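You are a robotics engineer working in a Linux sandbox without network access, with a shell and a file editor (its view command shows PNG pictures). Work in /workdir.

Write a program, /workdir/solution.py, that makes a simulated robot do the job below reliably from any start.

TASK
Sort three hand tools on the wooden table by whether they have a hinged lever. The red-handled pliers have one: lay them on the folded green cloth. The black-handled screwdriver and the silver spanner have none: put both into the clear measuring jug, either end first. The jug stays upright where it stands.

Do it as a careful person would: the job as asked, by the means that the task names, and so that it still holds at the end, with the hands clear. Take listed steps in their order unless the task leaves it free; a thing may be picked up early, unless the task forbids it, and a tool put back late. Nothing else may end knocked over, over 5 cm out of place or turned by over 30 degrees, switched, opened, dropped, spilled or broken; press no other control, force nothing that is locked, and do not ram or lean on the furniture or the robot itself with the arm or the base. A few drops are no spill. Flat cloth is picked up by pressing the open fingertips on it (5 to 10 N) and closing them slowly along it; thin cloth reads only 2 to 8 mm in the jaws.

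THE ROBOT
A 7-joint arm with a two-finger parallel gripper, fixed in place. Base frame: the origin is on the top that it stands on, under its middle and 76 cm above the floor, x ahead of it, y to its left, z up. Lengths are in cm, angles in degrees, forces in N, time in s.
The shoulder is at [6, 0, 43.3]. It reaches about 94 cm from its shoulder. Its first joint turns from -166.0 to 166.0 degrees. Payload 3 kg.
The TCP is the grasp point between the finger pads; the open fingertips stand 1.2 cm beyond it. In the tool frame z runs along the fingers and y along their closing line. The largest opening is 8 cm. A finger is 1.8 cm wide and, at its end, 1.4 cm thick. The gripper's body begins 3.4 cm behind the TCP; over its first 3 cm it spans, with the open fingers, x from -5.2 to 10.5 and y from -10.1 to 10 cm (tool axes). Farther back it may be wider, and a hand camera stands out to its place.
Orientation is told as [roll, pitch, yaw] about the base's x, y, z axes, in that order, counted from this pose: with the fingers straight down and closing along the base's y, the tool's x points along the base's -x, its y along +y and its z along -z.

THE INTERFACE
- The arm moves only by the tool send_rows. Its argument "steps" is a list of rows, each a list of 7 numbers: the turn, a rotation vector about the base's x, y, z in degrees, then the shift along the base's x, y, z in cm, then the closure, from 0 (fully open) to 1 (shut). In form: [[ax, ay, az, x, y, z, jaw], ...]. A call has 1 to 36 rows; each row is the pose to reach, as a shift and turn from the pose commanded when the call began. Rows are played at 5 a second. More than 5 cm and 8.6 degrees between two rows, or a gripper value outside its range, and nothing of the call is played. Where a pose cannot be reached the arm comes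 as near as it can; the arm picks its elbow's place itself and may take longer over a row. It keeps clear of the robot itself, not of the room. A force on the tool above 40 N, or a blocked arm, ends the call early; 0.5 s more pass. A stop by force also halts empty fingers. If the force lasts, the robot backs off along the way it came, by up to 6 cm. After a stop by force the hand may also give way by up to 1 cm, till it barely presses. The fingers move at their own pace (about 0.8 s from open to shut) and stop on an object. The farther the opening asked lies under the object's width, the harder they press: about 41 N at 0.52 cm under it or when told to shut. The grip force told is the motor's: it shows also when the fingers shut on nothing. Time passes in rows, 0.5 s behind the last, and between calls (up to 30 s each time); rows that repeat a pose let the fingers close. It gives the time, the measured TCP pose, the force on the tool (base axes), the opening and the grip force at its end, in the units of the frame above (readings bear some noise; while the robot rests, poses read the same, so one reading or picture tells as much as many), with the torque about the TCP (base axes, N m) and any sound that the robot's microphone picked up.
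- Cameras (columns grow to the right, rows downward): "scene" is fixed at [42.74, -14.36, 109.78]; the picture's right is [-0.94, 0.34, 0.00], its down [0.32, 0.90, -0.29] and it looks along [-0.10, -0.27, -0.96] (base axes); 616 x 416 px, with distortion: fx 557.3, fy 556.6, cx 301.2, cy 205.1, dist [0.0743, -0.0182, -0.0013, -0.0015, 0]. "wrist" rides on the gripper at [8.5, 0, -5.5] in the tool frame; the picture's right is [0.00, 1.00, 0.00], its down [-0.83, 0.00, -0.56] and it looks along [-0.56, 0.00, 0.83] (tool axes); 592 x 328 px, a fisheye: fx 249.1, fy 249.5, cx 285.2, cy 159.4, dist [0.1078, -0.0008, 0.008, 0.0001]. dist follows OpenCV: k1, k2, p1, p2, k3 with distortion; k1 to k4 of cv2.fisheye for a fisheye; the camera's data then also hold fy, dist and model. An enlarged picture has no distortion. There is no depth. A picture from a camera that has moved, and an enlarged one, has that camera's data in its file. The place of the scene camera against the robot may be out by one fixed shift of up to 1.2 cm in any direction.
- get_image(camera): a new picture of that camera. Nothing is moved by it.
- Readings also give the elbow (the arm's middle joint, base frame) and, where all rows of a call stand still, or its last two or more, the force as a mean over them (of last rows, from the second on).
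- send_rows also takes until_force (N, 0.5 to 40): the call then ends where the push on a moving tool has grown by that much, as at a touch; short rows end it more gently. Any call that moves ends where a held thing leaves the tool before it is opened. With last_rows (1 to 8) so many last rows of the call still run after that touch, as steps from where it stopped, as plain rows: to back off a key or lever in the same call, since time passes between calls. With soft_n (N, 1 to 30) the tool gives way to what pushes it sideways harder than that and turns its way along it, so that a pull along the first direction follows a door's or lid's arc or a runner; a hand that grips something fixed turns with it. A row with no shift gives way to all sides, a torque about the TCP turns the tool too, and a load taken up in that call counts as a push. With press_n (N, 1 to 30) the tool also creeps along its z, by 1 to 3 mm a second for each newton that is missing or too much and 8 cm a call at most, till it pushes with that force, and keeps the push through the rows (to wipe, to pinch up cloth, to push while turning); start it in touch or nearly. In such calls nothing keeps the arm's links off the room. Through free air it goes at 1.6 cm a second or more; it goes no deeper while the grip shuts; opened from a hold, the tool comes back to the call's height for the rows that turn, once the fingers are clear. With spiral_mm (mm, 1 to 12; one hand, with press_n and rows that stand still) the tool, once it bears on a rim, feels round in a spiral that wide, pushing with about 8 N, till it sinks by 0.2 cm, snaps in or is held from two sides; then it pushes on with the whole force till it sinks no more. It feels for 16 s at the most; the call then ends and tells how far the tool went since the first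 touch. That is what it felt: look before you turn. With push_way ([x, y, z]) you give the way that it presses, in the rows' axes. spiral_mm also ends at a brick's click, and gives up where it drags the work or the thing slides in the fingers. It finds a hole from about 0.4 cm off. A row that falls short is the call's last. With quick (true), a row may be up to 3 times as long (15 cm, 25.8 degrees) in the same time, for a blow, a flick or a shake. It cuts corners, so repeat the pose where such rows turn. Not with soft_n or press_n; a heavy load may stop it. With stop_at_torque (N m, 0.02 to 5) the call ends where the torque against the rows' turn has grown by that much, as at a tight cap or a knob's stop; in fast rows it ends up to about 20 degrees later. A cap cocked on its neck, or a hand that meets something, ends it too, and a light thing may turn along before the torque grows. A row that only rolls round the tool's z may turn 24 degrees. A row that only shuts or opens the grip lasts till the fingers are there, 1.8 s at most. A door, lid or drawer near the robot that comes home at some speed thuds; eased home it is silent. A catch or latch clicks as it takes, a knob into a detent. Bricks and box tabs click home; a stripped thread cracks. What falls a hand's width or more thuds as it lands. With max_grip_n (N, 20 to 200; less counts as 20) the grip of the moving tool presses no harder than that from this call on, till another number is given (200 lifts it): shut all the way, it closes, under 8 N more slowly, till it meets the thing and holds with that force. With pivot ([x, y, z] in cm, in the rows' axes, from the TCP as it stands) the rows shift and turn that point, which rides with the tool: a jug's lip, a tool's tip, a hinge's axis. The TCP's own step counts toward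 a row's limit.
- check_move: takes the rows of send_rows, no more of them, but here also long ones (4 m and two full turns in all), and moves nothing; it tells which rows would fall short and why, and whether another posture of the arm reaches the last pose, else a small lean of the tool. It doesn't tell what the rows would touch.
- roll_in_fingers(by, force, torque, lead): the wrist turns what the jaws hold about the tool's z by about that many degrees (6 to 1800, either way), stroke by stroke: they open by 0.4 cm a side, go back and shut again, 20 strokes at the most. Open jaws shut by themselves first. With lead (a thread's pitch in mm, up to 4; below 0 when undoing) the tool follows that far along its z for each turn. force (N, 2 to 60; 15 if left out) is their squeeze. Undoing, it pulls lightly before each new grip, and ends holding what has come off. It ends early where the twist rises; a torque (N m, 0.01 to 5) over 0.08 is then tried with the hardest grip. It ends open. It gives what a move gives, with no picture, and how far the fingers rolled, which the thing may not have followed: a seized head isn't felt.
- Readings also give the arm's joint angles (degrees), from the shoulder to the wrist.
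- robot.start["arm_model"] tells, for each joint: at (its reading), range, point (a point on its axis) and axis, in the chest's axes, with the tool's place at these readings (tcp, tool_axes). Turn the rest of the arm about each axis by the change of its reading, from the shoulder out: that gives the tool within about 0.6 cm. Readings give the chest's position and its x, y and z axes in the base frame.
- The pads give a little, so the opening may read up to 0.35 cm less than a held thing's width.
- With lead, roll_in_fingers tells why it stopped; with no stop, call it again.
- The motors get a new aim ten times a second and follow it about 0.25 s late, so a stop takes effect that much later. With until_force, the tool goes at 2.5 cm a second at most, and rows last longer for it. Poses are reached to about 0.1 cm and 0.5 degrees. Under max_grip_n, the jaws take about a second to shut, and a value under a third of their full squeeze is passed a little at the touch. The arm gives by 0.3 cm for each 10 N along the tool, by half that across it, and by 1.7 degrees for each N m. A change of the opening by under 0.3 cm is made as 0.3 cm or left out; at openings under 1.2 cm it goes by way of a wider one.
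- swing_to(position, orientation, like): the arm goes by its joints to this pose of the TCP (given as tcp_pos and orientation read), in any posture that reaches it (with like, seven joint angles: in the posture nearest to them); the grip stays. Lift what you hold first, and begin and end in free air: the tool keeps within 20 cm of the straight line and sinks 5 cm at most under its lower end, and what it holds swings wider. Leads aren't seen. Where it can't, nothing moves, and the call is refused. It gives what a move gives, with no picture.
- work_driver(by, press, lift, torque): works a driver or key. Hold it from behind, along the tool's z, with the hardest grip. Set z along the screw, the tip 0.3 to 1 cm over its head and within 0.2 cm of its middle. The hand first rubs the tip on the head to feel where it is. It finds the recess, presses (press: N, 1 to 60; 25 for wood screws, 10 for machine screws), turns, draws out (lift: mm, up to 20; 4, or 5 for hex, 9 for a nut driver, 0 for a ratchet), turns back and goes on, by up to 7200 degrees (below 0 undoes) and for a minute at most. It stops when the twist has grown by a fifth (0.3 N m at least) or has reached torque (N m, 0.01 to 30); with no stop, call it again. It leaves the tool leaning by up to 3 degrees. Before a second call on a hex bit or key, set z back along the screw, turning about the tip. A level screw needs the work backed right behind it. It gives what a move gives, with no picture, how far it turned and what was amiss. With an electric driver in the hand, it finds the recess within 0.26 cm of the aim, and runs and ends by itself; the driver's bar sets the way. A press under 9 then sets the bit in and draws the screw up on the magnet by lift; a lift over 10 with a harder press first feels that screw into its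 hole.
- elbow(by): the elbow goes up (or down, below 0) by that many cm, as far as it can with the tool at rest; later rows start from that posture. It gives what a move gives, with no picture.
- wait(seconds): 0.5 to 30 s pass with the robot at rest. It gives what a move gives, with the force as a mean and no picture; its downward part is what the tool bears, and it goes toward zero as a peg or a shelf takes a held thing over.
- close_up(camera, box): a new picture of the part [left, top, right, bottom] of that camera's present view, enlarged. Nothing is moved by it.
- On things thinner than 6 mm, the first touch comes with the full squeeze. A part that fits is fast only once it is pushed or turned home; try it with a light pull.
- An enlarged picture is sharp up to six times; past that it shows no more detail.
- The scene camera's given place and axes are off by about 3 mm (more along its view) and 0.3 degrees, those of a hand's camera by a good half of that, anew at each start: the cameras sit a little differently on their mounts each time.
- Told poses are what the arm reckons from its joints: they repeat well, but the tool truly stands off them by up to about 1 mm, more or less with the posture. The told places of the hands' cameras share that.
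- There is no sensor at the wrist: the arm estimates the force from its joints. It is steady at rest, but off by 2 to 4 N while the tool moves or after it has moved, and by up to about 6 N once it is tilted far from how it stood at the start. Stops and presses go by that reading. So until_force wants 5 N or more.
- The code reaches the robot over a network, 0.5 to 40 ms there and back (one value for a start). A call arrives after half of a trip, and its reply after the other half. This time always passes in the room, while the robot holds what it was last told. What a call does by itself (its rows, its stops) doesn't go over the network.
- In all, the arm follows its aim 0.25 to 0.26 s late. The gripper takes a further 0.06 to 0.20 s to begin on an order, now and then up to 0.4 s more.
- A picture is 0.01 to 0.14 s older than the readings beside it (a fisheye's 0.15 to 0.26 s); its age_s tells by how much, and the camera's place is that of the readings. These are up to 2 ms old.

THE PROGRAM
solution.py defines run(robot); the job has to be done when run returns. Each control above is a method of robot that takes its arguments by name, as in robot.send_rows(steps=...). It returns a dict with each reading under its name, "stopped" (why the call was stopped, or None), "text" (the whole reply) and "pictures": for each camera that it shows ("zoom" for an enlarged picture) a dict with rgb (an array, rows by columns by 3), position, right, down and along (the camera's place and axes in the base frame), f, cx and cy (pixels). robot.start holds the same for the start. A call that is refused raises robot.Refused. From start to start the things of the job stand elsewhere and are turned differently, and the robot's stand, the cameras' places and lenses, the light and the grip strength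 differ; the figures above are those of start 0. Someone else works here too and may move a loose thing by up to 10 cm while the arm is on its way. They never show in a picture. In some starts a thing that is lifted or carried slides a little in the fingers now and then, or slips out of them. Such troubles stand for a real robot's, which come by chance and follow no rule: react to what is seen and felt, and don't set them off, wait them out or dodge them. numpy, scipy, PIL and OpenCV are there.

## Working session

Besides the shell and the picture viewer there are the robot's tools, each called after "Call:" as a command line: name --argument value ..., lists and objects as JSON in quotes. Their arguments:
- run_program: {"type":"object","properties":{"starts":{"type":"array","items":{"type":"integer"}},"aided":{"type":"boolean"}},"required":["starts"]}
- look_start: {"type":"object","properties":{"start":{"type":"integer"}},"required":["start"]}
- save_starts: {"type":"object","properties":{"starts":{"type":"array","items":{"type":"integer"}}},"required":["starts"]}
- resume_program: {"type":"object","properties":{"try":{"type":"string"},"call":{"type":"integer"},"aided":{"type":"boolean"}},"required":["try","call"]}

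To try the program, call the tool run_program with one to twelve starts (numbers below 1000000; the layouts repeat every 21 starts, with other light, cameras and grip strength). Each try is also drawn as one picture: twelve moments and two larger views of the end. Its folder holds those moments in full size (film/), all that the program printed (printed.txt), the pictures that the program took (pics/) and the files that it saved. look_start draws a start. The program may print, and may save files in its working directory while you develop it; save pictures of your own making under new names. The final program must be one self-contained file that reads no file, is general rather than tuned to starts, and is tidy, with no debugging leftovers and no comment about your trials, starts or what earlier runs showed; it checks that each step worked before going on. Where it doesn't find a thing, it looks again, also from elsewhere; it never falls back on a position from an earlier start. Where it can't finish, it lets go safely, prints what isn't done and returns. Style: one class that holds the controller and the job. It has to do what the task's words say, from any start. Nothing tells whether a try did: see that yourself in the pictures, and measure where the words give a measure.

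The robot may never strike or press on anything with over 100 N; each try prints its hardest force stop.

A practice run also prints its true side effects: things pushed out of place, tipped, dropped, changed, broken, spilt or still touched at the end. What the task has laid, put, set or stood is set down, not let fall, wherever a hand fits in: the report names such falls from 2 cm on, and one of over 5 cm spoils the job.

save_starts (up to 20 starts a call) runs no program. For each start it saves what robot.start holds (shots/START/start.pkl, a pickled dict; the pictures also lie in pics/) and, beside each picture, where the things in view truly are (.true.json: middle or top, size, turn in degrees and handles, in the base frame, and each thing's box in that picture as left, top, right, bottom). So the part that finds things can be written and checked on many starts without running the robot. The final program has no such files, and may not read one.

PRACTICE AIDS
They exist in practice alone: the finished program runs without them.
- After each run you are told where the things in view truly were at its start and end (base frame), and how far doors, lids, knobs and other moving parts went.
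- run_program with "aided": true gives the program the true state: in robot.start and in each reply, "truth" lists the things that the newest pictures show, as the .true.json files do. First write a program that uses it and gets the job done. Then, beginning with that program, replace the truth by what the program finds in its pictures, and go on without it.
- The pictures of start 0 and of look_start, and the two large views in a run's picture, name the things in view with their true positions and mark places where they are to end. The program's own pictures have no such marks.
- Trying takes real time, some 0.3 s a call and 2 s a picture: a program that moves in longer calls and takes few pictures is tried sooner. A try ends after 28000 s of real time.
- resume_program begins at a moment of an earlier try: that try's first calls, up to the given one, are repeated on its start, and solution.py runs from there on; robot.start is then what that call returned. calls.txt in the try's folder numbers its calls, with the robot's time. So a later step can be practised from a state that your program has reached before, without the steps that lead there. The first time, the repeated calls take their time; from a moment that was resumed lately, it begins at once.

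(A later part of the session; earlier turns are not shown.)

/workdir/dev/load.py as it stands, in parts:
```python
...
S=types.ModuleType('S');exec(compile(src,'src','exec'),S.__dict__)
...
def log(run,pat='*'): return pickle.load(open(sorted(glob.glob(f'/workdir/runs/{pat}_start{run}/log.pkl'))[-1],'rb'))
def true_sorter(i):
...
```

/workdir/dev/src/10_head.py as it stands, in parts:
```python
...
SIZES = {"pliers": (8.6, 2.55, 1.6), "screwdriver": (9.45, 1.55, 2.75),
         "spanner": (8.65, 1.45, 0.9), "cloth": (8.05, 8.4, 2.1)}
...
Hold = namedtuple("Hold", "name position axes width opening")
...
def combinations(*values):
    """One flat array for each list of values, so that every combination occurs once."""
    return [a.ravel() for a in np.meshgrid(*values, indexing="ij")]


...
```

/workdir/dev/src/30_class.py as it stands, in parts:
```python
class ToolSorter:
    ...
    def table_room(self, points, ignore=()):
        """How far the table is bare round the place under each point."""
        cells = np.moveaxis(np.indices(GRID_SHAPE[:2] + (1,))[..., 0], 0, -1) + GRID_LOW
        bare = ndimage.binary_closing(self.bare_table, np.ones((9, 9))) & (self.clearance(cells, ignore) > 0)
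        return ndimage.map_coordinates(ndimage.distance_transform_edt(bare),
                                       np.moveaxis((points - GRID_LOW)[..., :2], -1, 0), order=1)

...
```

```bash
cd /workdir/dev; cat p_dev.py p_grip.py load.py
```

```text
def run(robot):
    import pickle, traceback, warnings, time, builtins
    warnings.simplefilter('ignore')
    NAMES={'pliers':'pliers','folded cleaning cloth':'cloth','cross-head screwdriver':'screwdriver','measuring jug':'jug','spanner':'spanner'}
    LOG=[];TR={};lines=[]
    def tp(n,t):
        c=np.array(t['centre']);u=heading(t['yaw'])[:2];v=np.array([-u[1],u[0]])
        return np.r_[c[:2]+{'jug':-1.4*u,'pliers':.8*v}.get(n,0),t['yaw']]
    def say(*a): lines.append(f'{s.reading.get("time_s",0):5.0f} '+' '.join(str(x) for x in a))
    def err(self,name,view):
        T=LOG[view['id']]['T']
        if name in T and name in self.things and 'yaw' in T[name]:
            t=tp(name,T[name]);d=self.things[name]-t;return np.r_[((d*[1,1,0])@turn(UP,t[2]))[:2],0 if name=='jug' else wrap(d[2],90 if name=='cloth' else 360)].round(2)
        return ''
    def pr(*a): say('PRINT',*a);builtins.print(round(s.reading.get('time_s',0)),*a)
    globals()['print']=pr
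    lt=leaning_tool
    def lt2(view,name,jug):
        r=lt(view,name,jug);T=LOG[view['id']]['T']
        say('  leaning',name,'#%d'%view['id'],round(float(r[0]),2),'mid',(r[1][5]+jug*[1,1,0]).round(1),'true',T.get(name,{}).get('centre'));return r
    globals()['leaning_tool']=lt2
    class Dev(ToolSorter):
        def picture(self,camera):
            v=super().picture(camera)
            T={NAMES[t['name']]:t for t in self.last.get('truth',[]) if t['name'] in NAMES}
            for n,t in T.items():
                if n in TR and n not in self.touched and np.linalg.norm(np.subtract(t['centre'],TR[n]['centre']))>.4: say('  TRUTH moved',n,TR[n]['centre'],TR[n].get('yaw'),'->',t['centre'],t.get('yaw'))
                if not(self.held and self.held.name==n): self.touched.discard(n)
            TR.update(T)
            if self.held and self.held.name in T:
                p,R=self.measured_pose();h=self.held
                say('  inhand',h.name,'#%d'%len(LOG),(((np.array(T[h.name]['centre'])-p)@R-h.position)@h.axes-[0,-.8*(h.name=='pliers'),SIZES[h.name][2]/2]).round(1),'gap',self.reading['finger_gap'])
            v['id']=len(LOG);LOG.append(dict(view={k:x for k,x in v.items() if k not in('colour','tone')},camera=camera,T=T,gap=self.reading['finger_gap'],pose=self.measured_pose(),held=self.held and tuple(self.held),things=dict(self.things),handle=self.handle_yaw,t=self.reading.get('time_s'),stack=[f.name for f in traceback.extract_stack()[-9:-1] if f.name!='g'],q=self.joints))
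            return v
        def settle(self,*a):
            r=super().settle(*a);self.score=round(float(r[0]),2);return r
        def spot(self,name,view,*a,**k):
            old=self.things.get(name);r=super().spot(name,view,*a,**k)
            if not k or r and not is_near(self.things[name],old,1.5,400): say('  spot',name,'#%d'%view['id'],r,self.score if r else '',err(self,name,view))
            return r
        def confirm(self,name,view):
            r=super().confirm(name,view);say('  confirm',name,'#%d'%view['id'],r,self.score,err(self,name,view));return r
        def scan(self,names):
            old=dict(self.things);super().scan(names)
            for n in old:
                if old[n] is not self.things[n]: say('  SCAN moved',n,'#%d'%(len(LOG)-1),old[n].round(),self.things[n].round(),err(self,n,{'id':len(LOG)-1}))
        def glide(self,p,a,then=()):
            q=self.joints;r=super().glide(p,a,then)
            if not r: say('  GLIDE failed',q.round(),'to',p.round(),[f.name for f in traceback.extract_stack()[-5:-1] if f.name!='g'],self.chk[:110])
            return r
        def playable(self,*a):
            self.chk='-';return super().playable(*a)
        def follow(self,*a,**k):
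            if self.held: self.touched.add(self.held.name)
            r=super().follow(*a,**k)
            if not r: say('  FOLLOW short',(self.reading['stopped'] or '')[:60],self.position.round(1),'goal',np.reshape(a[0],(-1,3))[-1].round(1),'F',self.reading['ft_force'],[f.name for f in traceback.extract_stack()[-4:-1] if f.name!='g'])
            return r
        def set_opening(self,o):
            g=super().set_opening(o);say('  open',round(o,1),'gap',g,self.position.round(1),'tilt',round(np.degrees(np.arccos(-self.axes[2,2]))),'q',self.joints.round());return g
        def release(self):
            n=super().release();say('  release',n,self.things[n].round(1),'z',self.position[2].round(1));return n
    def wrapm(n):
        f=getattr(ToolSorter,n)
        def g(self,*a,**k):
            r=f(self,*a,**k)
            x=len(r) if isinstance(r,list) else r
            if n=='plan' and r: x=(x,round(r[0][1].cost,1))
            if n=='survey' and a[0]=='jug': x=(x,self.handle_yaw,TR.get('jug',{}).get('yaw'))
            if n not in('hover_over','park') or not r: say(n,*[y for y in a if isinstance(y,str)],'->',x)
            return r
        setattr(Dev,n,g)
    for n in ('survey','plan','raise_elbow','hover_over','park','in_place','check_hold','slide','lay_on_table'):
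        if hasattr(ToolSorter,n): wrapm(n)
    class R:
        def __getattr__(_,k):
            f=getattr(robot,k)
            if k in('get_image','close_up'):
                def g(**kw): s.last=f(**kw);return s.last
                return g
            if k=='check_move':
                def g(**kw):
                    try: r=f(**kw)
                    except robot.Refused as e: s.chk='REF '+str(e);raise
                    s.chk=r['text'];return r
                return g
            return f
    s=Dev(R());s.touched=set();s.chk='';t0=time.time();np.set_printoptions(suppress=True,linewidth=200)
    try: s.run()
    except Exception: say(traceback.format_exc());builtins.print(traceback.format_exc()[-500:])
    say('end',sorted(s.done));builtins.print(lines[-1],'real',round(time.time()-t0))
    open('dev.txt','w').write('\n'.join(lines)+'\n');pickle.dump(LOG,open('log.pkl','wb'))


CONFIGS=[(-7.6,-39,0),(-7.6,-39,1),(-7.6,-30,1),(-7.6,-20,1),(-5.3,-39,1),(-5.3,-30,1),(-5.3,-20,1),(-5.3,-10,1),(7.3,-39,1),(7.3,-25,1),(4.8,-39,1),(4.8,-25,1)]
def run(robot):
    import time
    np.set_printoptions(suppress=True,precision=2,linewidth=200)
    s=ToolSorter(robot);t0=time.time();s.check_grip=lambda:None
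    def truth(cam='wrist'):
        s.reading=robot.wait(seconds=.5)
        for t in robot.get_image(camera=cam).get('truth',[]):
            if t['name']=='spanner': return t
    def go(p,a):
        j=s.postures(p[None],a[None]);return s.reach([Move(0,p,a,p[None])])
    def mk(x,tilt,side,dz=.1):
        axes=aim(side,tilt);h=dz-(hand_points(4,30)@axes[2]).min();return Hold('spanner',-np.array([x,0,h])@axes,axes.T,1.2,5.5)
    def pick(h,pose,touch):
        s.held=None;s.opening=h.opening;p,a=s.hand_on(h,pose);go(p+8*UP,a)
        t=truth();pose=np.r_[t['centre'][:2],t['yaw']];p,a=s.hand_on(h,pose)
        s.follow(p+.6*UP,a,2.0)
        if touch:
            s.follow(p-1.0*UP,a,.12,until_force=5.);z=s.position[2]-p[2];f=s.reading['ft_force'][2]
        else: s.follow(p,a,1.);z=0;f=0
        s.opening=0;s.reading=robot.send_rows(steps=s.rows(s.position[None],s.axes[None])*9,max_grip_n=GRIP)
        t=truth();s.held=h;P,R=s.measured_pose()
        return pose,(np.array(t['centre'])-P)@R,f'dz {z:.2f} F {f} gap {s.reading["finger_gap"]} {s.reading["finger_force"]}'
    s.bare_table[:]=True
    s.shift(UP*5);t=[t for t in robot.start['truth'] if t['name']=='spanner'][0];pose=np.r_[t['centre'][:2],t['yaw']]
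    for t in robot.start['truth']:
        if t['name']=='measuring jug': s.things['jug']=np.r_[t['centre'][:2],0]
    b=bearing(HOME-s.shoulder)
    for x,tilt,touch in CONFIGS:
        if time.time()-t0>900: break
        want=np.r_[HOME[:2],b+(-70 if x<0 else 110)]
        if not is_near(pose,want,6,25):
            h=mk(.3,0,0 if abs(wrap(pose[2]-b-45))<90 else 180);pick(h,pose,0);s.shift(4*UP,1.5);p,a=s.hand_on(h,want);go(p+4*UP,a);s.follow(p,a,1.);s.held=None;s.set_opening(5.);s.shift(8*UP);pose=want
        h=mk(x,tilt,180*(x<0));pose,c0,out=pick(h,pose,touch);p0,a0=s.position,s.axes;yaw=yaw_and_swing(a0)[0]
        def look():
            t=truth();P,R=s.measured_pose()
            if s.reading['finger_gap']<.5: return 'LOST'
            return str((((np.array(t['centre'])-P)@R-c0)@h.axes).round(1)) if t else '?'
        steps=[lambda:s.shift(5*UP,1.5),lambda:s.follow(p0+15*UP,aim(yaw,0.),2.8),lambda:(s.follow(p0+15*UP,aim(yaw+50,0.),2.8),s.follow(p0+15*UP,aim(yaw,0.),2.8)),lambda:s.follow(p0+19*UP,aim(yaw,45.),2.8),lambda:(s.follow(p0+15*UP,aim(yaw,0.),2.8),s.follow(p0+4*UP,a0,2.8))]
        for f in steps:
            f();r=look();out+=' '+r
            if r=='LOST': break
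        else: s.follow(p0+.2*UP,a0,1.,until_force=8.)
        s.held=None;s.set_opening(5.5);s.shift(10*UP);t=truth()
        if not t: go(HOME+35*UP,aim(b+45,-26.));t=truth()
        pose=np.r_[t['centre'][:2],t['yaw']]
        print(x,tilt,touch,out)
GRIP=20;HOME=np.array([46.,38,0])
import glob,types,sys
from common import *
src=''.join(open(f).read() for f in sorted(glob.glob('/workdir/dev/src/*.py')))
S=types.ModuleType('S');exec(compile(src,'src','exec'),S.__dict__)
class FakeRobot:
    class Refused(Exception): pass
    def __init__(s,i): s.start=start(i%21 if i>=40 else i)
def true_pose(n,t):
    c=np.array(t['centre']);a=np.radians(t['yaw']);u=np.array([np.cos(a),np.sin(a)]);v=np.array([-u[1],u[0]])
    return np.r_[c[:2]+{'jug':-1.4*u,'pliers':.8*v}.get(n,0),t['yaw']]
def dev_wrist(s,v,gap=8):
    A=np.c_[v['right'],v['down'],v['along']];B=np.c_[[0,1,0],[-.827,0,-.562],[-.562,0,.827]];R=Ro.from_matrix(A@B.T).as_matrix();p=v['position']-R@[8.5,0,-5.5]
    s.reading=dict(s.reading,tcp_pos=p,orientation=Ro.from_matrix(R@DOWN).as_euler('xyz',degrees=True),finger_gap=gap)
    return s.develop(v,s.hand_outlines(None))
def log(run,pat='*'): return pickle.load(open(sorted(glob.glob(f'/workdir/runs/{pat}_start{run}/log.pkl'))[-1],'rb'))
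def true_sorter(i):
    s=S.ToolSorter(FakeRobot(i));s.things={k:true_pose(k,t) for k,t in truth(i).items()};occ=np.zeros(S.GRID_SHAPE,bool)
    cells=np.moveaxis(np.indices(S.GRID_SHAPE),0,-1)+S.GRID_LOW;seen={}
    for j in (i%21,i%21+21):
      for c in('scene','wrist'):
        if j<40:
          for t in json.load(open(f'/workdir/shots/{j}/pics/000_{c}.true.json'))['things']:
            if t['name'] not in NAMES and 'size' in t and 'foot_top_z' in t and t['foot_top_z'][0]>-2: seen[t['name'],round(t['centre'][0]/5),round(t['centre'][1]/5)]=t
    for t in seen.values():
        o,R=S.frame_of([*t['centre'][:2],t.get('yaw',0)]);l=(cells[:,:,0]-o)@R
        m=(abs(l[...,0])<t['size'][0]/2)&(abs(l[...,1])<t['size'][1]/2);h=t['foot_top_z'][1]
        if 'cleaner' in t['name']: h=15
        occ[m,:int(h+1)]=True
    s.handle_yaw=s.things["jug"][2];s.seen=seen
    s.clutter_distance=S.ndimage.distance_transform_edt(~occ).astype(np.float32)-.5
    v=s.develop(s.robot.start['pictures']['scene'],[]);w=S.wooden(v['tone'])&(cv2.blur(np.nan_to_num(v['tone'][...,2]),(5,5))<.12)
    s.bare_table=S.sample(w.astype(np.float32),S.project(v,cells[:,:,0]))>.5
    return s
def devlog(r): return pickle.load(open(sorted(glob.glob(f'/workdir/runs/{r}*/log.pkl'))[-1],'rb'))
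def dev_view(e,s=None,held=True):
    s=s or S.ToolSorter(FakeRobot(0));p,R=e['pose']
    s.reading=dict(s.reading,tcp_pos=p,orientation=Ro.from_matrix(R@DOWN).as_euler('xyz',degrees=True),finger_gap=e['gap']);s.held=S.Hold(*e['held']) if e['held'] else None
    return s.develop(e['view'],s.hand_outlines(s.held if held else None) if e['camera']=='wrist' else [])
def draw(im,view,name,pos,axes,col):
    for look,h,c in S.OUTLINES[name]:
        for p in S.project(view,S.placed(S.outline(c,h,.3)[0],pos,axes)): cv2.circle(im,(int(round(p[0])),int(round(p[1]))),0,col,-1)
```

```bash
cd /workdir/dev; cat > t_room.py <<'E'
from load import *
import warnings;warnings.simplefilter('ignore')
for i in range(21):
    s=true_sorter(i)
    P=np.stack(S.combinations(np.arange(0,70,2.),np.arange(-60,61,2.),[0]),-1);r=np.linalg.norm(P[:,:2]-[6,0],axis=1);P=P[(r>42)&(r<62)]
    room=s.table_room(P,['spanner']);k=room.argmax()
    print(i,P[k],round(room[k],1),'spanner',s.things['spanner'].round(),'jug',s.things['jug'].round())
E
python3 t_room.py
```

```text
0 [ 60. -28.   0.] 13.5 spanner [ 60. -34.  10.] jug [ 53. -57. 136.]
1 [62. 10.  0.] 12.4 spanner [ 59.  -5. 143.] jug [  79.    4. -117.]
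2 [56. -2.  0.] 13.0 spanner [56. -4. -8.] jug [ 81.   3. 175.]
3 [ 52. -14.   0.] 18.0 spanner [  55.  -45. -132.] jug [ 58. -60. -99.]
4 [ 48. -44.   0.] 15.6 spanner [  43.  -54. -160.] jug [ 71. -63. -66.]
5 [66.  4.  0.] 15.0 spanner [ 80. -10. 175.] jug [92.  6. 23.]
6 [20. 60.  0.] 16.4 spanner [ 50.  46. 149.] jug [ 57.  67. -40.]
7 [20. 56.  0.] 12.4 spanner [ 42.  44. 130.] jug [  69.   64. -104.]
8 [66.  2.  0.] 16.0 spanner [  69.    1. -104.] jug [ 92.  -2. 131.]
9 [40. 26.  0.] 12.2 spanner [81. -8. -1.] jug [98.  3.  0.]
10 [20. 58.  0.] 13.0 spanner [ 47.  61. -68.] jug [69. 65. 54.]
11 [54.  4.  0.] 15.3 spanner [  77.   -2. -158.] jug [ 98.  -0. -24.]
12 [52.  6.  0.] 14.3 spanner [ 63.   4. -85.] jug [ 93.   0. -85.]
13 [16. 44.  0.] 16.6 spanner [62. 42. 61.] jug [  60.   58. -139.]
14 [24. 46.  0.] 14.0 spanner [ 43.  47. 135.] jug [ 52.  58. -72.]
15 [18. 60.  0.] 11.3 spanner [63. 50. 41.] jug [57. 70. 49.]
16 [ 48. -14.   0.] 11.0 spanner [  92.   -9. -169.] jug [  84.   29. -142.]
17 [60. 28.  0.] 9.8 spanner [  72.   -5. -153.] jug [94. -3. 20.]
18 [52. 34.  0.] 12.2 spanner [ 77.  26. -65.] jug [ 80.  -4. -66.]
19 [ 8. 42.  0.] 16.4 spanner [ 51.  54. -28.] jug [62. 63. 96.]
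20 [ 64. -18.   0.] 13.0 spanner [ 65.   3. -87.] jug [70. 24. 13.]
```

```bash
cd /workdir/dev; sed -i 's/HOME=np.array(\[46.,38,0\])/HOME=np.array([56.,-2,0])/' p_grip.py; ./build.sh p_grip.py; tail -1 ../solution.py; cat build.sh
```

```text
1345 solution.py
                print(f"Not done: the {name} could not be brought to the {GOALS[name]}.")
#!/bin/bash
cd /workdir; cat dev/src/*.py "$@" > solution.py; python3 -m py_compile solution.py && wc -l solution.py; rm -rf __pycache__cat: p_grip.py: No such file or directory
```

Call:
run_program --starts '[2]' --aided true

```text
start 2: the program crashed; ended at 0 s after 0 calls; force stops 0; side effects: none; picture: runs/016_start2/film.png
truly, at the start (base frame, cm): pliers middle [55.5, 19.9, 0.8], turned -69.0 degrees; folded cleaning cloth middle [31.4, -0.7, 1.0], turned -122.0 degrees; cross-head screwdriver middle [66.7, 51.7, 1.4], turned 84.0 degrees; measuring jug middle [79.8, 2.8, 7.3], turned 175.0 degrees; spanner middle [56.2, -4.1, 0.4], turned -8.0 degrees; right hood latch middle [26.4, 60.0, 34.6], turned to 0.0 degrees (shut 90.0, open 0.0); cleaner hood middle [15.5, 64.0, 23.8], turned to 80.0 degrees (shut 0.0, open 100.0); pump grille middle [15.4, 53.8, 15.6], turned 0.0 degrees; pump impeller middle [15.4, 53.8, 13.8], turned to 0.0 degrees (shut 0.0, open 360.0); pump seal screw middle [15.5, 45.3, 10.6], turned to 0.0 degrees (shut 0.0, open 720.0); filter basket lid middle [48.4, 55.2, 16.5], turned to 10.8 degrees (shut 0.0, open 120.0); front right wheel middle [33.4, 50.2, 7.5], turned to -0.0 degrees (shut 0.0, open 360.0); front right guide roller middle [33.3, 45.8, 2.8], turned to -0.0 degrees (shut 0.0, open 360.0); rear right wheel middle [33.4, 62.8, 7.5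], turned to -0.0 degrees (shut 0.0, open 360.0); filter basket catch middle [57.2, 55.9, 16.1], turned to 0.0 degrees (shut 90.0, open 0.0); track link middle [29.0, 35.1, 1.4], turned to -0.0 degrees (shut 0.0, open 50.0)
truly, at the end (base frame, cm): pliers middle [55.5, 19.9, 0.8], turned -69.0 degrees; folded cleaning cloth middle [31.4, -0.7, 1.0], turned -122.0 degrees; cross-head screwdriver middle [66.7, 51.7, 1.4], turned 84.0 degrees; measuring jug middle [79.8, 2.8, 7.3], turned 175.0 degrees; spanner middle [56.2, -4.1, 0.4], turned -8.0 degrees; right hood latch middle [26.4, 60.0, 34.6], turned to 0.0 degrees (shut 90.0, open 0.0); cleaner hood middle [15.5, 64.0, 23.8], turned to 80.0 degrees (shut 0.0, open 100.0); pump grille middle [15.4, 53.8, 15.6], turned 0.0 degrees; pump impeller middle [15.4, 53.8, 13.8], turned to 0.0 degrees (shut 0.0, open 360.0); pump seal screw middle [15.5, 45.3, 10.6], turned to 0.0 degrees (shut 0.0, open 720.0); filter basket lid middle [48.4, 55.2, 16.5], turned to 10.8 degrees (shut 0.0, open 120.0); front right wheel middle [33.4, 50.2, 7.5], turned to -0.0 degrees (shut 0.0, open 360.0); front right guide roller middle [33.3, 45.8, 2.8], turned to -0.0 degrees (shut 0.0, open 360.0); rear right wheel middle [33.4, 62.8, 7.5], turned to -0.0 degrees (shut 0.0, open 360.0); filter basket catch middle [57.2, 55.9, 16.1], turned to 0.0 degrees (shut 90.0, open 0.0); track link middle [29.0, 35.1, 1.4], turned to -0.0 degrees (shut 0.0, open 50.0)
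truly, parts that move: right hood latch turns from 90 (shut) to 0 (open) degrees: 0 at the start, 0 to 0 on the way, 0 at the end; cleaner hood turns from 0 (shut) to 100 (open) degrees: 80 at the start, 80 to 80 on the way, 80 at the end; pump impeller turns from 0 (shut) to 360 (open) degrees: 0 at the start, 0 to 0 on the way, 0 at the end; pump seal screw turns from 0 (shut) to 720 (open) degrees: 0 at the start, 0 to 0 on the way, 0 at the end; filter basket lid turns from 0 (shut) to 120 (open) degrees: 10.8 at the start, 10.8 to 10.8 on the way, 10.8 at the end; front right wheel turns from 0 (shut) to 360 (open) degrees: -0 at the start, -0 to -0 on the way, -0 at the end; front right guide roller turns from 0 (shut) to 360 (open) degrees: -0 at the start, -0 to -0 on the way, -0 at the end; rear right wheel turns from 0 (shut) to 360 (open) degrees: -0 at the start, -0 to -0 on the way, -0 at the end
Traceback (most recent call last):
KeyError: 'run'
```

```bash
cd /workdir; dev/build.sh dev/p_grip.py; tail -1 solution.py
```

```text
1395 solution.py
GRIP=20;HOME=np.array([56.,-2,0])
```

Call:
run_program --starts '[2]' --aided true

```text
start 2: the program ran to its end; ended at 715 s after 481 calls; force stops 1, the hardest at 40 N; side effects: none; picture: runs/017_start2/film.png
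truly, at the start (base frame, cm): pliers middle [55.5, 19.9, 0.8], turned -69.0 degrees; folded cleaning cloth middle [31.4, -0.7, 1.0], turned -122.0 degrees; cross-head screwdriver middle [66.7, 51.7, 1.4], turned 84.0 degrees; measuring jug middle [79.8, 2.8, 7.3], turned 175.0 degrees; spanner middle [56.2, -4.1, 0.4], turned -8.0 degrees; right hood latch middle [26.4, 60.0, 34.6], turned to 0.0 degrees (shut 90.0, open 0.0); cleaner hood middle [15.5, 64.0, 23.8], turned to 80.0 degrees (shut 0.0, open 100.0); pump grille middle [15.4, 53.8, 15.6], turned 0.0 degrees; pump impeller middle [15.4, 53.8, 13.8], turned to 0.0 degrees (shut 0.0, open 360.0); pump seal screw middle [15.5, 45.3, 10.6], turned to 0.0 degrees (shut 0.0, open 720.0); filter basket lid middle [48.4, 55.2, 16.5], turned to 10.8 degrees (shut 0.0, open 120.0); front right wheel middle [33.4, 50.2, 7.5], turned to -0.0 degrees (shut 0.0, open 360.0); front right guide roller middle [33.3, 45.8, 2.8], turned to -0.0 degrees (shut 0.0, open 360.0); rear right wheel middle [33.4, 62.8, 7.5], turned to -0.0 degrees (shut 0.0, open 360.0); filter basket catch middle [57.2, 55.9, 16.1], turned to 0.0 degrees (shut 90.0, open 0.0); track link middle [29.0, 35.1, 1.4], turned to -0.0 degrees (shut 0.0, open 50.0)
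truly, at the end (base frame, cm): pliers middle [55.5, 19.9, 0.8], turned -69.0 degrees; folded cleaning cloth middle [31.4, -0.7, 1.0], turned -122.0 degrees; cross-head screwdriver middle [66.7, 51.7, 1.4], turned 84.0 degrees; measuring jug middle [79.8, 2.8, 7.3], turned 175.0 degrees; spanner middle [47.9, 4.8, 0.4], turned 129.0 degrees; bagged ball bearing middle [41.6, 26.6, 0.5], turned 39.0 degrees; bagged ball bearing middle [39.0, 26.6, 0.5], turned 20.0 degrees; track link middle [30.8, 20.8, 1.4], turned to -0.0 degrees (shut 0.0, open 50.0); track link middle [27.7, 18.7, 1.4], turned to -0.0 degrees (shut 0.0, open 50.0); bagged ball bearing middle [39.9, 29.0, 0.5], turned 0.0 degrees; track link middle [31.0, 24.2, 1.4], turned to 0.0 degrees (shut 0.0, open 50.0); zip bag of bearings middle [40.9, 30.1, 0.4]; track link middle [23.6, 18.4, 1.4], turned to -0.0 degrees (shut 0.0, open 50.0); ball bearing middle [76.5, 20.4, 0.8], turned 0.0 degrees; track link middle [32.7, 29.9, 1.4], turned to 0.0 degrees (shut 0.0, open 50.0); track link middle [27.9, 26.1, 1.4], turned to 0.0 degrees (shut 0.0, open 50.0)
truly, parts that move: right hood latch turns from 90 (shut) to 0 (open) degrees: 0 at the start, 0 to 0 on the way, 0 at the end; cleaner hood turns from 0 (shut) to 100 (open) degrees: 80 at the start, 80 to 80 on the way, 80 at the end; pump impeller turns from 0 (shut) to 360 (open) degrees: 0 at the start, 0 to 0 on the way, 0 at the end; pump seal screw turns from 0 (shut) to 720 (open) degrees: 0 at the start, 0 to 0 on the way, 0 at the end; filter basket lid turns from 0 (shut) to 120 (open) degrees: 10.8 at the start, 10.8 to 10.8 on the way, 10.8 at the end; front right wheel turns from 0 (shut) to 360 (open) degrees: -0 at the start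, -0 to -0 on the way, -0 at the end; front right guide roller turns from 0 (shut) to 360 (open) degrees: -0 at the start, -0 to -0 on the way, -0 at the end; rear right wheel turns from 0 (shut) to 360 (open) degrees: -0 at the start, -0 to -0 on the way, -0 at the end
-7.6 -39 0 dz 0.00 F 0 gap 1.85 17.1 [ 0. -0. -0.] [0. 0. 0.] [0. 0. 0.] [ 0.1 -0.  -0.1] [-0.  0. -0.]
-7.6 -39 1 dz -0.09 F 0.1 gap 1.85 17.3 [-0. -0.  0.] [-0.   0.1 -0.1] [-0.  0.  0.] [ 0.  -0.  -0.1] [ 0.  -0.  -0.1]
-7.6 -30 1 dz -0.06 F 1.6 gap 1.85 17.3 [-0. -0.  0.] [-0. -0. -0.] [-0. -0. -0.] [-0. -0. -0.] [-0. -0.  0.]
-7.6 -20 1 dz -0.08 F 3.2 gap 1.85 17.6 [ 0. -0. -0.] [-0. -0. -0.] [-0. -0. -0.] [ 0.  0. -0.] [ 0.  0. -0.]
-5.3 -39 1 dz -0.07 F 1.3 gap 1.22 16.3 [-0.   0.1 -0.1] [-0.  0. -0.] [-0.  -0.  -0.1] [ 0.  0. -0.] [-0.   0.1 -0.1]
-5.3 -30 1 dz -0.06 F 2.2 gap 1.25 18.5 [-0.5  0.1 -2.1] [-0.9  0.1 -3. ] [-0.9  0.1 -3. ] [-0.9  0.1 -3.1] [-0.3  0.  -1.7]
-5.3 -20 1 dz -0.05 F -0.2 gap 1.25 17.3 [-0.   0.1 -0.6] [-1.3 -0.  -3.6] [-1.4  0.  -3.8] [-1.5  0.1 -3.7] [-0.4  0.  -1.8]
-5.3 -10 1 dz -0.07 F 0.2 gap 1.25 19.2 [ 0.1 -0.1  0. ] [ 0.1 -0.   0. ] [ 0.1 -0.1  0. ] [ 0.1 -0.  -0. ] [ 0.  -0.1 -0. ]
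7.3 -39 1 dz -0.07 F 2.1 gap 2.9 19.5 [ 0.4 -0.  -2.3] [ 0.5 -0.  -2.6] [ 0.5 -0.  -2.6] [ 0.5 -0.  -2.6] [ 0.2 -0.1 -1.9]
7.3 -25 1 dz -0.08 F 3.1 gap 2.88 19.1 [ 0.3  0.  -2.3] [ 0.6 -0.1 -3.1] [ 0.7 -0.1 -3.2] [ 0.7 -0.  -3.2] [ 0.1 -0.  -1.9]
4.8 -39 1 dz -0.08 F 1.9 gap 1.61 16.9 [ 0.4 -0.  -1.9] LOST
4.8 -25 1 dz -0.05 F 0.5 gap 1.68 18.8 [ 0.4 -0.  -1.9] LOST
```

```bash
cd /workdir
python3 - <<'E'
s=open('dev/p_grip.py').read()
import re
s=re.sub(r"CONFIGS=.*\n","CONFIGS=[(-7.6+d,t,1) for t,ds in ((-39,(.25,-.25,.4,-.4,.55,-.55)),(-30,(.3,-.3,.5,-.5,.7))) for d in ds]\n",s)
s=s.replace("print(x,tilt,touch,out)","print(round(x+7.6,2),tilt,out)")
open('dev/p_grip.py','w').write(s)
E
dev/build.sh dev/p_grip.py
```

```text
1395 solution.py
```

Call:
run_program --starts '[2]' --aided true

```text
start 2: the program ran to its end; ended at 598 s after 410 calls; force stops 0; side effects: none; picture: runs/018_start2/film.png
truly, at the start (base frame, cm): pliers middle [55.5, 19.9, 0.8], turned -69.0 degrees; folded cleaning cloth middle [31.4, -0.7, 1.0], turned -122.0 degrees; cross-head screwdriver middle [66.7, 51.7, 1.4], turned 84.0 degrees; measuring jug middle [79.8, 2.8, 7.3], turned 175.0 degrees; spanner middle [56.2, -4.1, 0.4], turned -8.0 degrees; right hood latch middle [26.4, 60.0, 34.6], turned to 0.0 degrees (shut 90.0, open 0.0); cleaner hood middle [15.5, 64.0, 23.8], turned to 80.0 degrees (shut 0.0, open 100.0); pump grille middle [15.4, 53.8, 15.6], turned 0.0 degrees; pump impeller middle [15.4, 53.8, 13.8], turned to 0.0 degrees (shut 0.0, open 360.0); pump seal screw middle [15.5, 45.3, 10.6], turned to 0.0 degrees (shut 0.0, open 720.0); filter basket lid middle [48.4, 55.2, 16.5], turned to 10.8 degrees (shut 0.0, open 120.0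); front right wheel middle [33.4, 50.2, 7.5], turned to -0.0 degrees (shut 0.0, open 360.0); front right guide roller middle [33.3, 45.8, 2.8], turned to -0.0 degrees (shut 0.0, open 360.0); rear right wheel middle [33.4, 62.8, 7.5], turned to -0.0 degrees (shut 0.0, open 360.0); filter basket catch middle [57.2, 55.9, 16.1], turned to 0.0 degrees (shut 90.0, open 0.0); track link middle [29.0, 35.1, 1.4], turned to -0.0 degrees (shut 0.0, open 50.0)
truly, at the end (base frame, cm): pliers middle [55.5, 19.9, 0.8], turned -69.0 degrees; folded cleaning cloth middle [31.4, -0.7, 1.0], turned -122.0 degrees; cross-head screwdriver middle [66.7, 51.7, 1.4], turned 84.0 degrees; measuring jug middle [79.8, 2.8, 7.3], turned 175.0 degrees; spanner middle [55.9, -2.1, 0.4], turned -71.0 degrees; bagged ball bearing middle [41.6, 26.6, 0.5], turned 39.0 degrees; bagged ball bearing middle [39.0, 26.6, 0.5], turned 20.0 degrees; track link middle [30.8, 20.8, 1.4], turned to -0.0 degrees (shut 0.0, open 50.0); ball bearing middle [76.5, 20.4, 0.8], turned 0.0 degrees; bagged ball bearing middle [39.9, 29.0, 0.5], turned 0.0 degrees; zip bag of bearings middle [40.9, 30.1, 0.4]; track link middle [27.7, 18.7, 1.4], turned to -0.0 degrees (shut 0.0, open 50.0); track link middle [31.0, 24.2, 1.4], turned to 0.0 degrees (shut 0.0, open 50.0); yellow parts tray middle [80.0, 22.0, 1.1], turned 0.0 degrees; track link middle [32.7, 29.9, 1.4], turned to 0.0 degrees (shut 0.0, open 50.0); track link middle [23.6, 18.4, 1.4], turned to -0.0 degrees (shut 0.0, open 50.0)
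truly, parts that move: right hood latch turns from 90 (shut) to 0 (open) degrees: 0 at the start, 0 to 0 on the way, 0 at the end; cleaner hood turns from 0 (shut) to 100 (open) degrees: 80 at the start, 80 to 80 on the way, 80 at the end; pump impeller turns from 0 (shut) to 360 (open) degrees: 0 at the start, 0 to 0 on the way, 0 at the end; pump seal screw turns from 0 (shut) to 720 (open) degrees: 0 at the start, 0 to 0 on the way, 0 at the end; filter basket lid turns from 0 (shut) to 120 (open) degrees: 10.8 at the start, 10.8 to 10.8 on the way, 10.8 at the end; front right wheel turns from 0 (shut) to 360 (open) degrees: -0 at the start, -0 to -0 on the way, -0 at the end; front right guide roller turns from 0 (shut) to 360 (open) degrees: -0 at the start, -0 to -0 on the way, -0 at the end; rear right wheel turns from 0 (shut) to 360 (open) degrees: -0 at the start, -0 to -0 on the way, -0 at the end
0.25 -39 dz -0.06 F -0.2 gap 1.85 17.1 [-0.  -0.1  0. ] [ 0.  -0.  -0.1] [-0.  -0.1 -0.1] [-0.  -0.  -0.1] [ 0.  -0.1 -0. ]
-0.25 -39 dz -0.07 F 2.3 gap 1.85 17.6 [-0. -0.  0.] [ 0.  0. -0.] [-0.  0. -0.] [ 0.   0.1 -0. ] [-0.   0.1 -0.1]
0.4 -39 dz -0.08 F -0.7 gap 1.85 16.9 [-0.1  0.1  0. ] [ 0.  0. -0.] [ 0. -0. -0.] [ 0.  -0.  -0.1] [-0.   0.  -0.1]
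-0.4 -39 dz -0.09 F -0.8 gap 1.85 17.3 [-0.1  0.  -0. ] [-0.1  0.  -0. ] [-0.1 -0.  -0.1] [-0.1 -0.  -0.1] [-0.1  0.  -0. ]
0.55 -39 dz -0.05 F 3.0 gap 1.85 16.9 [-0.1 -0.  -0.5] [-0.1 -0.  -0.6] [-0.1 -0.  -0.7] [-0.1  0.1 -0.7] [-0.4 -0.  -1.8]
-0.55 -39 dz -0.05 F 1.9 gap 1.85 17.0 [-0.1 -0.1 -0.1] [-0.  0. -0.] [-0.  -0.  -0.1] [ 0.  -0.1 -0. ] [-0.  -0.  -0.1]
0.3 -30 dz -0.06 F 1.6 gap 1.85 17.7 [-0.1 -0.1 -0.1] [ 0.  0. -0.] [-0. -0.  0.] [-0.1 -0.  -0. ] [-0. -0. -0.]
-0.3 -30 dz -0.07 F -0.1 gap 1.85 17.3 [-0.  0. -0.] [-0.   0.  -0.1] [ 0.  0. -0.] [-0.   0.1 -0.1] [-0. -0. -0.]
0.5 -30 dz -0.07 F 1.7 gap 1.85 17.7 [ 0. -0.  0.] [ 0.  -0.1 -0. ] [ 0.  -0.1 -0. ] [ 0.1 -0.  -0.1] [ 0.  0. -0.]
-0.5 -30 dz -0.06 F 1.2 gap 1.85 17.4 [-0.  0.  0.] [ 0. -0.  0.] [-0. -0. -0.] [ 0.  -0.1 -0. ] [-0.1 -0.1 -0.1]
0.7 -30 dz -0.04 F -0.7 gap 1.85 17.3 [ 0.1 -0.  -0.1] [ 0.1  0.1 -0.1] [ 0.   0.1 -0.2] [ 0.  -0.  -0.1] [ 0.1  0.  -0.2]
```

```bash
cd /workdir/dev
ls ../runs; python3 - <<'E'
from load import *
np.set_printoptions(suppress=True,precision=1,linewidth=200)
for r in sorted(glob.glob('/workdir/runs/01[0-5]*/log.pkl')):
    L=pickle.load(open(r,'rb'))
    if not isinstance(L,list) or not L or 'held' not in L[0] or 'T' not in L[0]: continue
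    out=[]
    for i,e in enumerate(L):
        if e['held'] and e['camera']=='wrist':
            h=S.Hold(*e['held']);p,R=e['pose']
            d=(((np.array(e['T'][h.name]['centre'])-p)@R-h.position)@h.axes-[0,-.8*(h.name=='pliers'),S.SIZES[h.name][2]/2]) if h.name in e['T'] else None
            out.append(f"{i}:{h.name[:2]}{'' if d is None else d[[0,2]]}{e['stack'][-1][:4]}")
    print(r.split('/')[3],len(L),' '.join(out))
E
grep -n "spanner" ../runs/014_start9/dev.txt | cut -c1-150 | head -60
```

```text
003_start0
004_start0
005_start0
006_start0
006_start21
007_start9
008_start15
008_start2
008_start20
008_start4
009_start13
010_start13
010_start19
010_start9
011_start13
011_start9
012_start9
013_start0
014_start0
014_start13
014_start9
015_start0
016_start2
017_start2
018_start2
010_start13 84 19:pl[ 0.6 -0.1]adva 20:pl[0.6 0. ]lay_
010_start19 83 19:pl[-0.  0.]adva 20:pl[-0.1  0. ]lay_
010_start9 84 19:pl[-0.  -0.1]adva 20:pl[ 0.  -0.1]lay_
011_start13 37 18:pl[-0.  0.]adva 19:pl[-0.  0.]lay_ 27:sp[ 0.1 -0.1]adva 28:sp[ 0.1 -0. ]stan 33:sc[ 0.  -0.1]adva 34:sc[0.1 0. ]stan
011_start9 25 18:pl[-0.  0.]adva 19:pl[-0.1 -0. ]lay_ 22:sp[ 0.  -0.1]adva 23:sp[-64.8 -85.4]stan
014_start0 64 
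014_start13 284 18:pl[0. 0.]appr 19:pl[ 0.  -0.1]find 21:pl[-0.  -0.1]find 24:pl[-0.  -0.1]find 25:pl[-0.1 -0.1]find 26:pl[-0.1 -0.1]find 27:pl[-0.1 -0.1]find 28:pl[-0.1 -0.2]find 29:pl[-0.1 -0.2]find 30:pl[-0.1 -0.2]find 31:pl[-0.1 -0.2]find 32:pl[-0.1 -0.2]find 33:pl[-0.2 -0.2]find 34:pl[-0.2 -0.2]find 40:sp[ 0.  -0.1]appr 41:sp[ 0.1 -0.1]find 43:sp[-0.  -0.2]find 44:sp[ 0.1 -0.1]find 45:sp[ 0.1 -0.1]find 48:sp[ 0.  -0.2]find 49:sp[ 0.  -0.2]find 50:sp[ 0.  -0.3]find 51:sp[ 0.  -0.2]find 52:sp[ 0.1 -0.3]find 53:sp[ 0.  -0.2]find 54:sp[ 0.1 -0.2]find 55:sp[ 0.  -0.3]find 56:sp[ 0.1 -0.3]find 82:pl[ 0.1 -0. ]appr 83:pl[ 0.  -0.1]find 85:pl[-0.  0.]find 96:pl[ 0. -0.]appr 97:pl[0. 0.]find 99:pl[-0.1 -0.1]find 110:pl[0. 0.]appr 111:pl[ 0. -0.]find 113:pl[ 0.  -0.1]find 124:pl[ 0. -0.]appr 125:pl[ 0.1 -0. ]find 127:pl[-0.  0.]find 138:pl[0.  0.1]appr 139:pl[ 0. -0.]find 141:pl[-0.  0.]find 152:pl[ 0.  -0.1]appr 153:pl[ 0. -0.]find 155:pl[-0.1 -0. ]find 166:pl[ 0.2 -0. ]appr 167:pl[ 0.1 -0. ]find 169:pl[ 0.1 -0.1]find 180:pl[ 0.1 -0. ]appr 181:pl[-0.  0.]find 183:pl[-0.  0.]find 194:pl[-0.  0.]appr 195:pl[-0. -0.]find 197:pl[-0.1 -0. ]find 208:pl[ 0.  -0.1]appr 209:pl[-0. -0.]find 211:pl[-0. -0.]find 222:pl[ 0.  -0.1]appr 223:pl[ 0.1 -0. ]find 225:pl[ 0.  -0.1]find 236:pl[ 0.1 -0. ]appr 237:pl[-0.  0.]find 239:pl[-0.  -0.1]find 250:pl[ 0.  -0.1]appr 251:pl[-0.  -0.1]find 253:pl[-0.  -0.1]find 264:pl[ 0.1 -0.1]appr 265:pl[ 0.1 -0.1]find 267:pl[ 0.1 -0.1]find 278:pl[ 0.1 -0.1]appr 279:pl[-0.  -0.1]find 281:pl[-0.  -0.1]find
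014_start9 126 18:pl[-0.1 -0. ]appr 19:pl[-0.1 -0. ]find 21:pl[-0.1 -0. ]find 24:pl[-0.7 -0.5]find 25:pl[-0.7 -0.7]find 26:pl[-0.7 -0.7]find 27:pl[-0.8 -0.9]find 56:sp[-0.1 -0.5]appr 57:sp[-0.1 -0.9]find 59:sp[-0.2 -1.5]find 68:sp[-0.2 -0.9]appr 82:sp[-0.2 -0.9]appr 83:sp[-0.1 -1.3]find 85:sp[-0.1 -1.4]find 86:sp[-0.2 -1.4]find 100:sp[-0.1 -0.1]appr 101:sp[-0.1 -0.5]find 116:sp[-0.1 -0.6]appr
2:   16   spot spanner #2 True 0.86 [0.23 0.02 0.15]
9:   68   spot spanner #11 True 0.9 [ 0.37 -0.33 -0.69]
10:   74 survey spanner -> True
105:  465 plan spanner upright -> (2, np.float64(2.0))
106:  477   confirm spanner #55 True 0.69 [-0.03 -0.03 -0.02]
108:  503   inhand spanner #56 [-0.1  0.1 -0.5] gap 1.82
111:  520   inhand spanner #57 [-0.1 -0.  -0.9] gap 1.82
113:  520   inhand spanner #58 [-0.1 -0.  -0.9] gap 1.82
114:  533   inhand spanner #59 [-0.2  0.  -1.5] gap 1.82
116:  543   release spanner [ 76.5  -3.  -34.5] z 21.7
117:  543 PRINT Starting this step afresh: the spanner slipped out of the fingers.
120:  567   spot spanner #64 True 0.91 [ 0.28 -0.05 -0.76]
121:  574 survey spanner -> True
122:  574 plan spanner upright -> (2, np.float64(2.3))
123:  584   confirm spanner #67 True 0.71 [-0.03  0.06 -0.14]
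126:  608   inhand spanner #68 [-0.2  0.  -0.9] gap 1.82
128:  617   release spanner [ 77.2  -1.9 -20.6] z 16.2
129:  617 PRINT Starting this step afresh: the spanner slipped out of the fingers.
132:  642   spot spanner #73 True 0.9 [ 0.19  0.09 -0.71]
133:  649 survey spanner -> True
134:  649 plan spanner upright -> (6, np.float64(0.3))
135:  658   confirm spanner #76 True 0.82 [ 0.07  0.04 -0.19]
137:  670   release spanner [ 73.9  -4.1 -67.1] z 16.1
138:  670 PRINT Starting this step afresh: the spanner slipped out of the fingers.
139:  678   spot spanner #78 True 0.88 [ 0.09  0.06 -0.8 ]
140:  684 survey spanner -> True
141:  684 plan spanner upright -> (6, np.float64(0.1))
142:  694   confirm spanner #81 True 0.78 [0.06 0.15 0.47]
144:  714   inhand spanner #82 [-0.2 -0.  -0.9] gap 1.82
146:  730   inhand spanner #83 [-0.1 -0.1 -1.3] gap 1.82
148:  730   inhand spanner #84 [-0.1 -0.1 -1.3] gap 1.82
150:  747   inhand spanner #85 [-0.1 -0.  -1.4] gap 1.82
152:  756   inhand spanner #86 [-0.2  0.  -1.4] gap 1.82
154:  758   release spanner [ 66.3  22.9 -65.1] z 30.4
155:  758 PRINT Starting this step afresh: the spanner slipped out of the fingers.
158:  787   spot spanner #91 True 0.92 [ 0.1   0.15 -0.27]
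159:  794 survey spanner -> True
160:  794 plan spanner upright -> 0
161:  794 plan spanner flat -> (6, np.float64(0.2))
162:  803   confirm spanner #94 True 0.78 [ 0.16  0.12 -0.62]
164:  822   release spanner [ 65.  20. -90.] z 1.3
167:  835   spot spanner #96 True 0.9 [ 0.12  0.1  -0.31]
168:  842 survey spanner -> True
169:  842 plan spanner upright -> (6, np.float64(0.1))
170:  851   confirm spanner #99 True 0.72 [ 0.05  0.09 -0.25]
172:  872   inhand spanner #100 [-0.1 -0.  -0.1] gap 1.82
175:  886   inhand spanner #101 [-0.1 -0.1 -0.5] gap 1.82
177:  886   inhand spanner #102 [-0.1 -0.1 -0.5] gap 1.82
178:  891   release spanner [ 72.2   0.8 -85.3] z 17.4
179:  891 PRINT Starting this step afresh: the spanner slipped out of the fingers.
182:  918   spot spanner #107 True 0.85 [ 0.05  0.15 -0.6 ]
183:  925 survey spanner -> True
184:  925 plan spanner upright -> 0
185:  925 plan spanner flat -> (4, np.float64(0.0))
186:  934   confirm spanner #110 True 0.69 [ 0.06  0.1  -0.58]
188:  952   release spanner [  65.    5. -120.] z 1.3
191:  964   spot spanner #112 True 0.89 [0.1  0.14 0.14]
192:  971 survey spanner -> True
193:  971 plan spanner upright -> (6, np.float64(0.0))
194:  980   confirm spanner #115 True 0.74 [-0.    0.15  0.65]
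```

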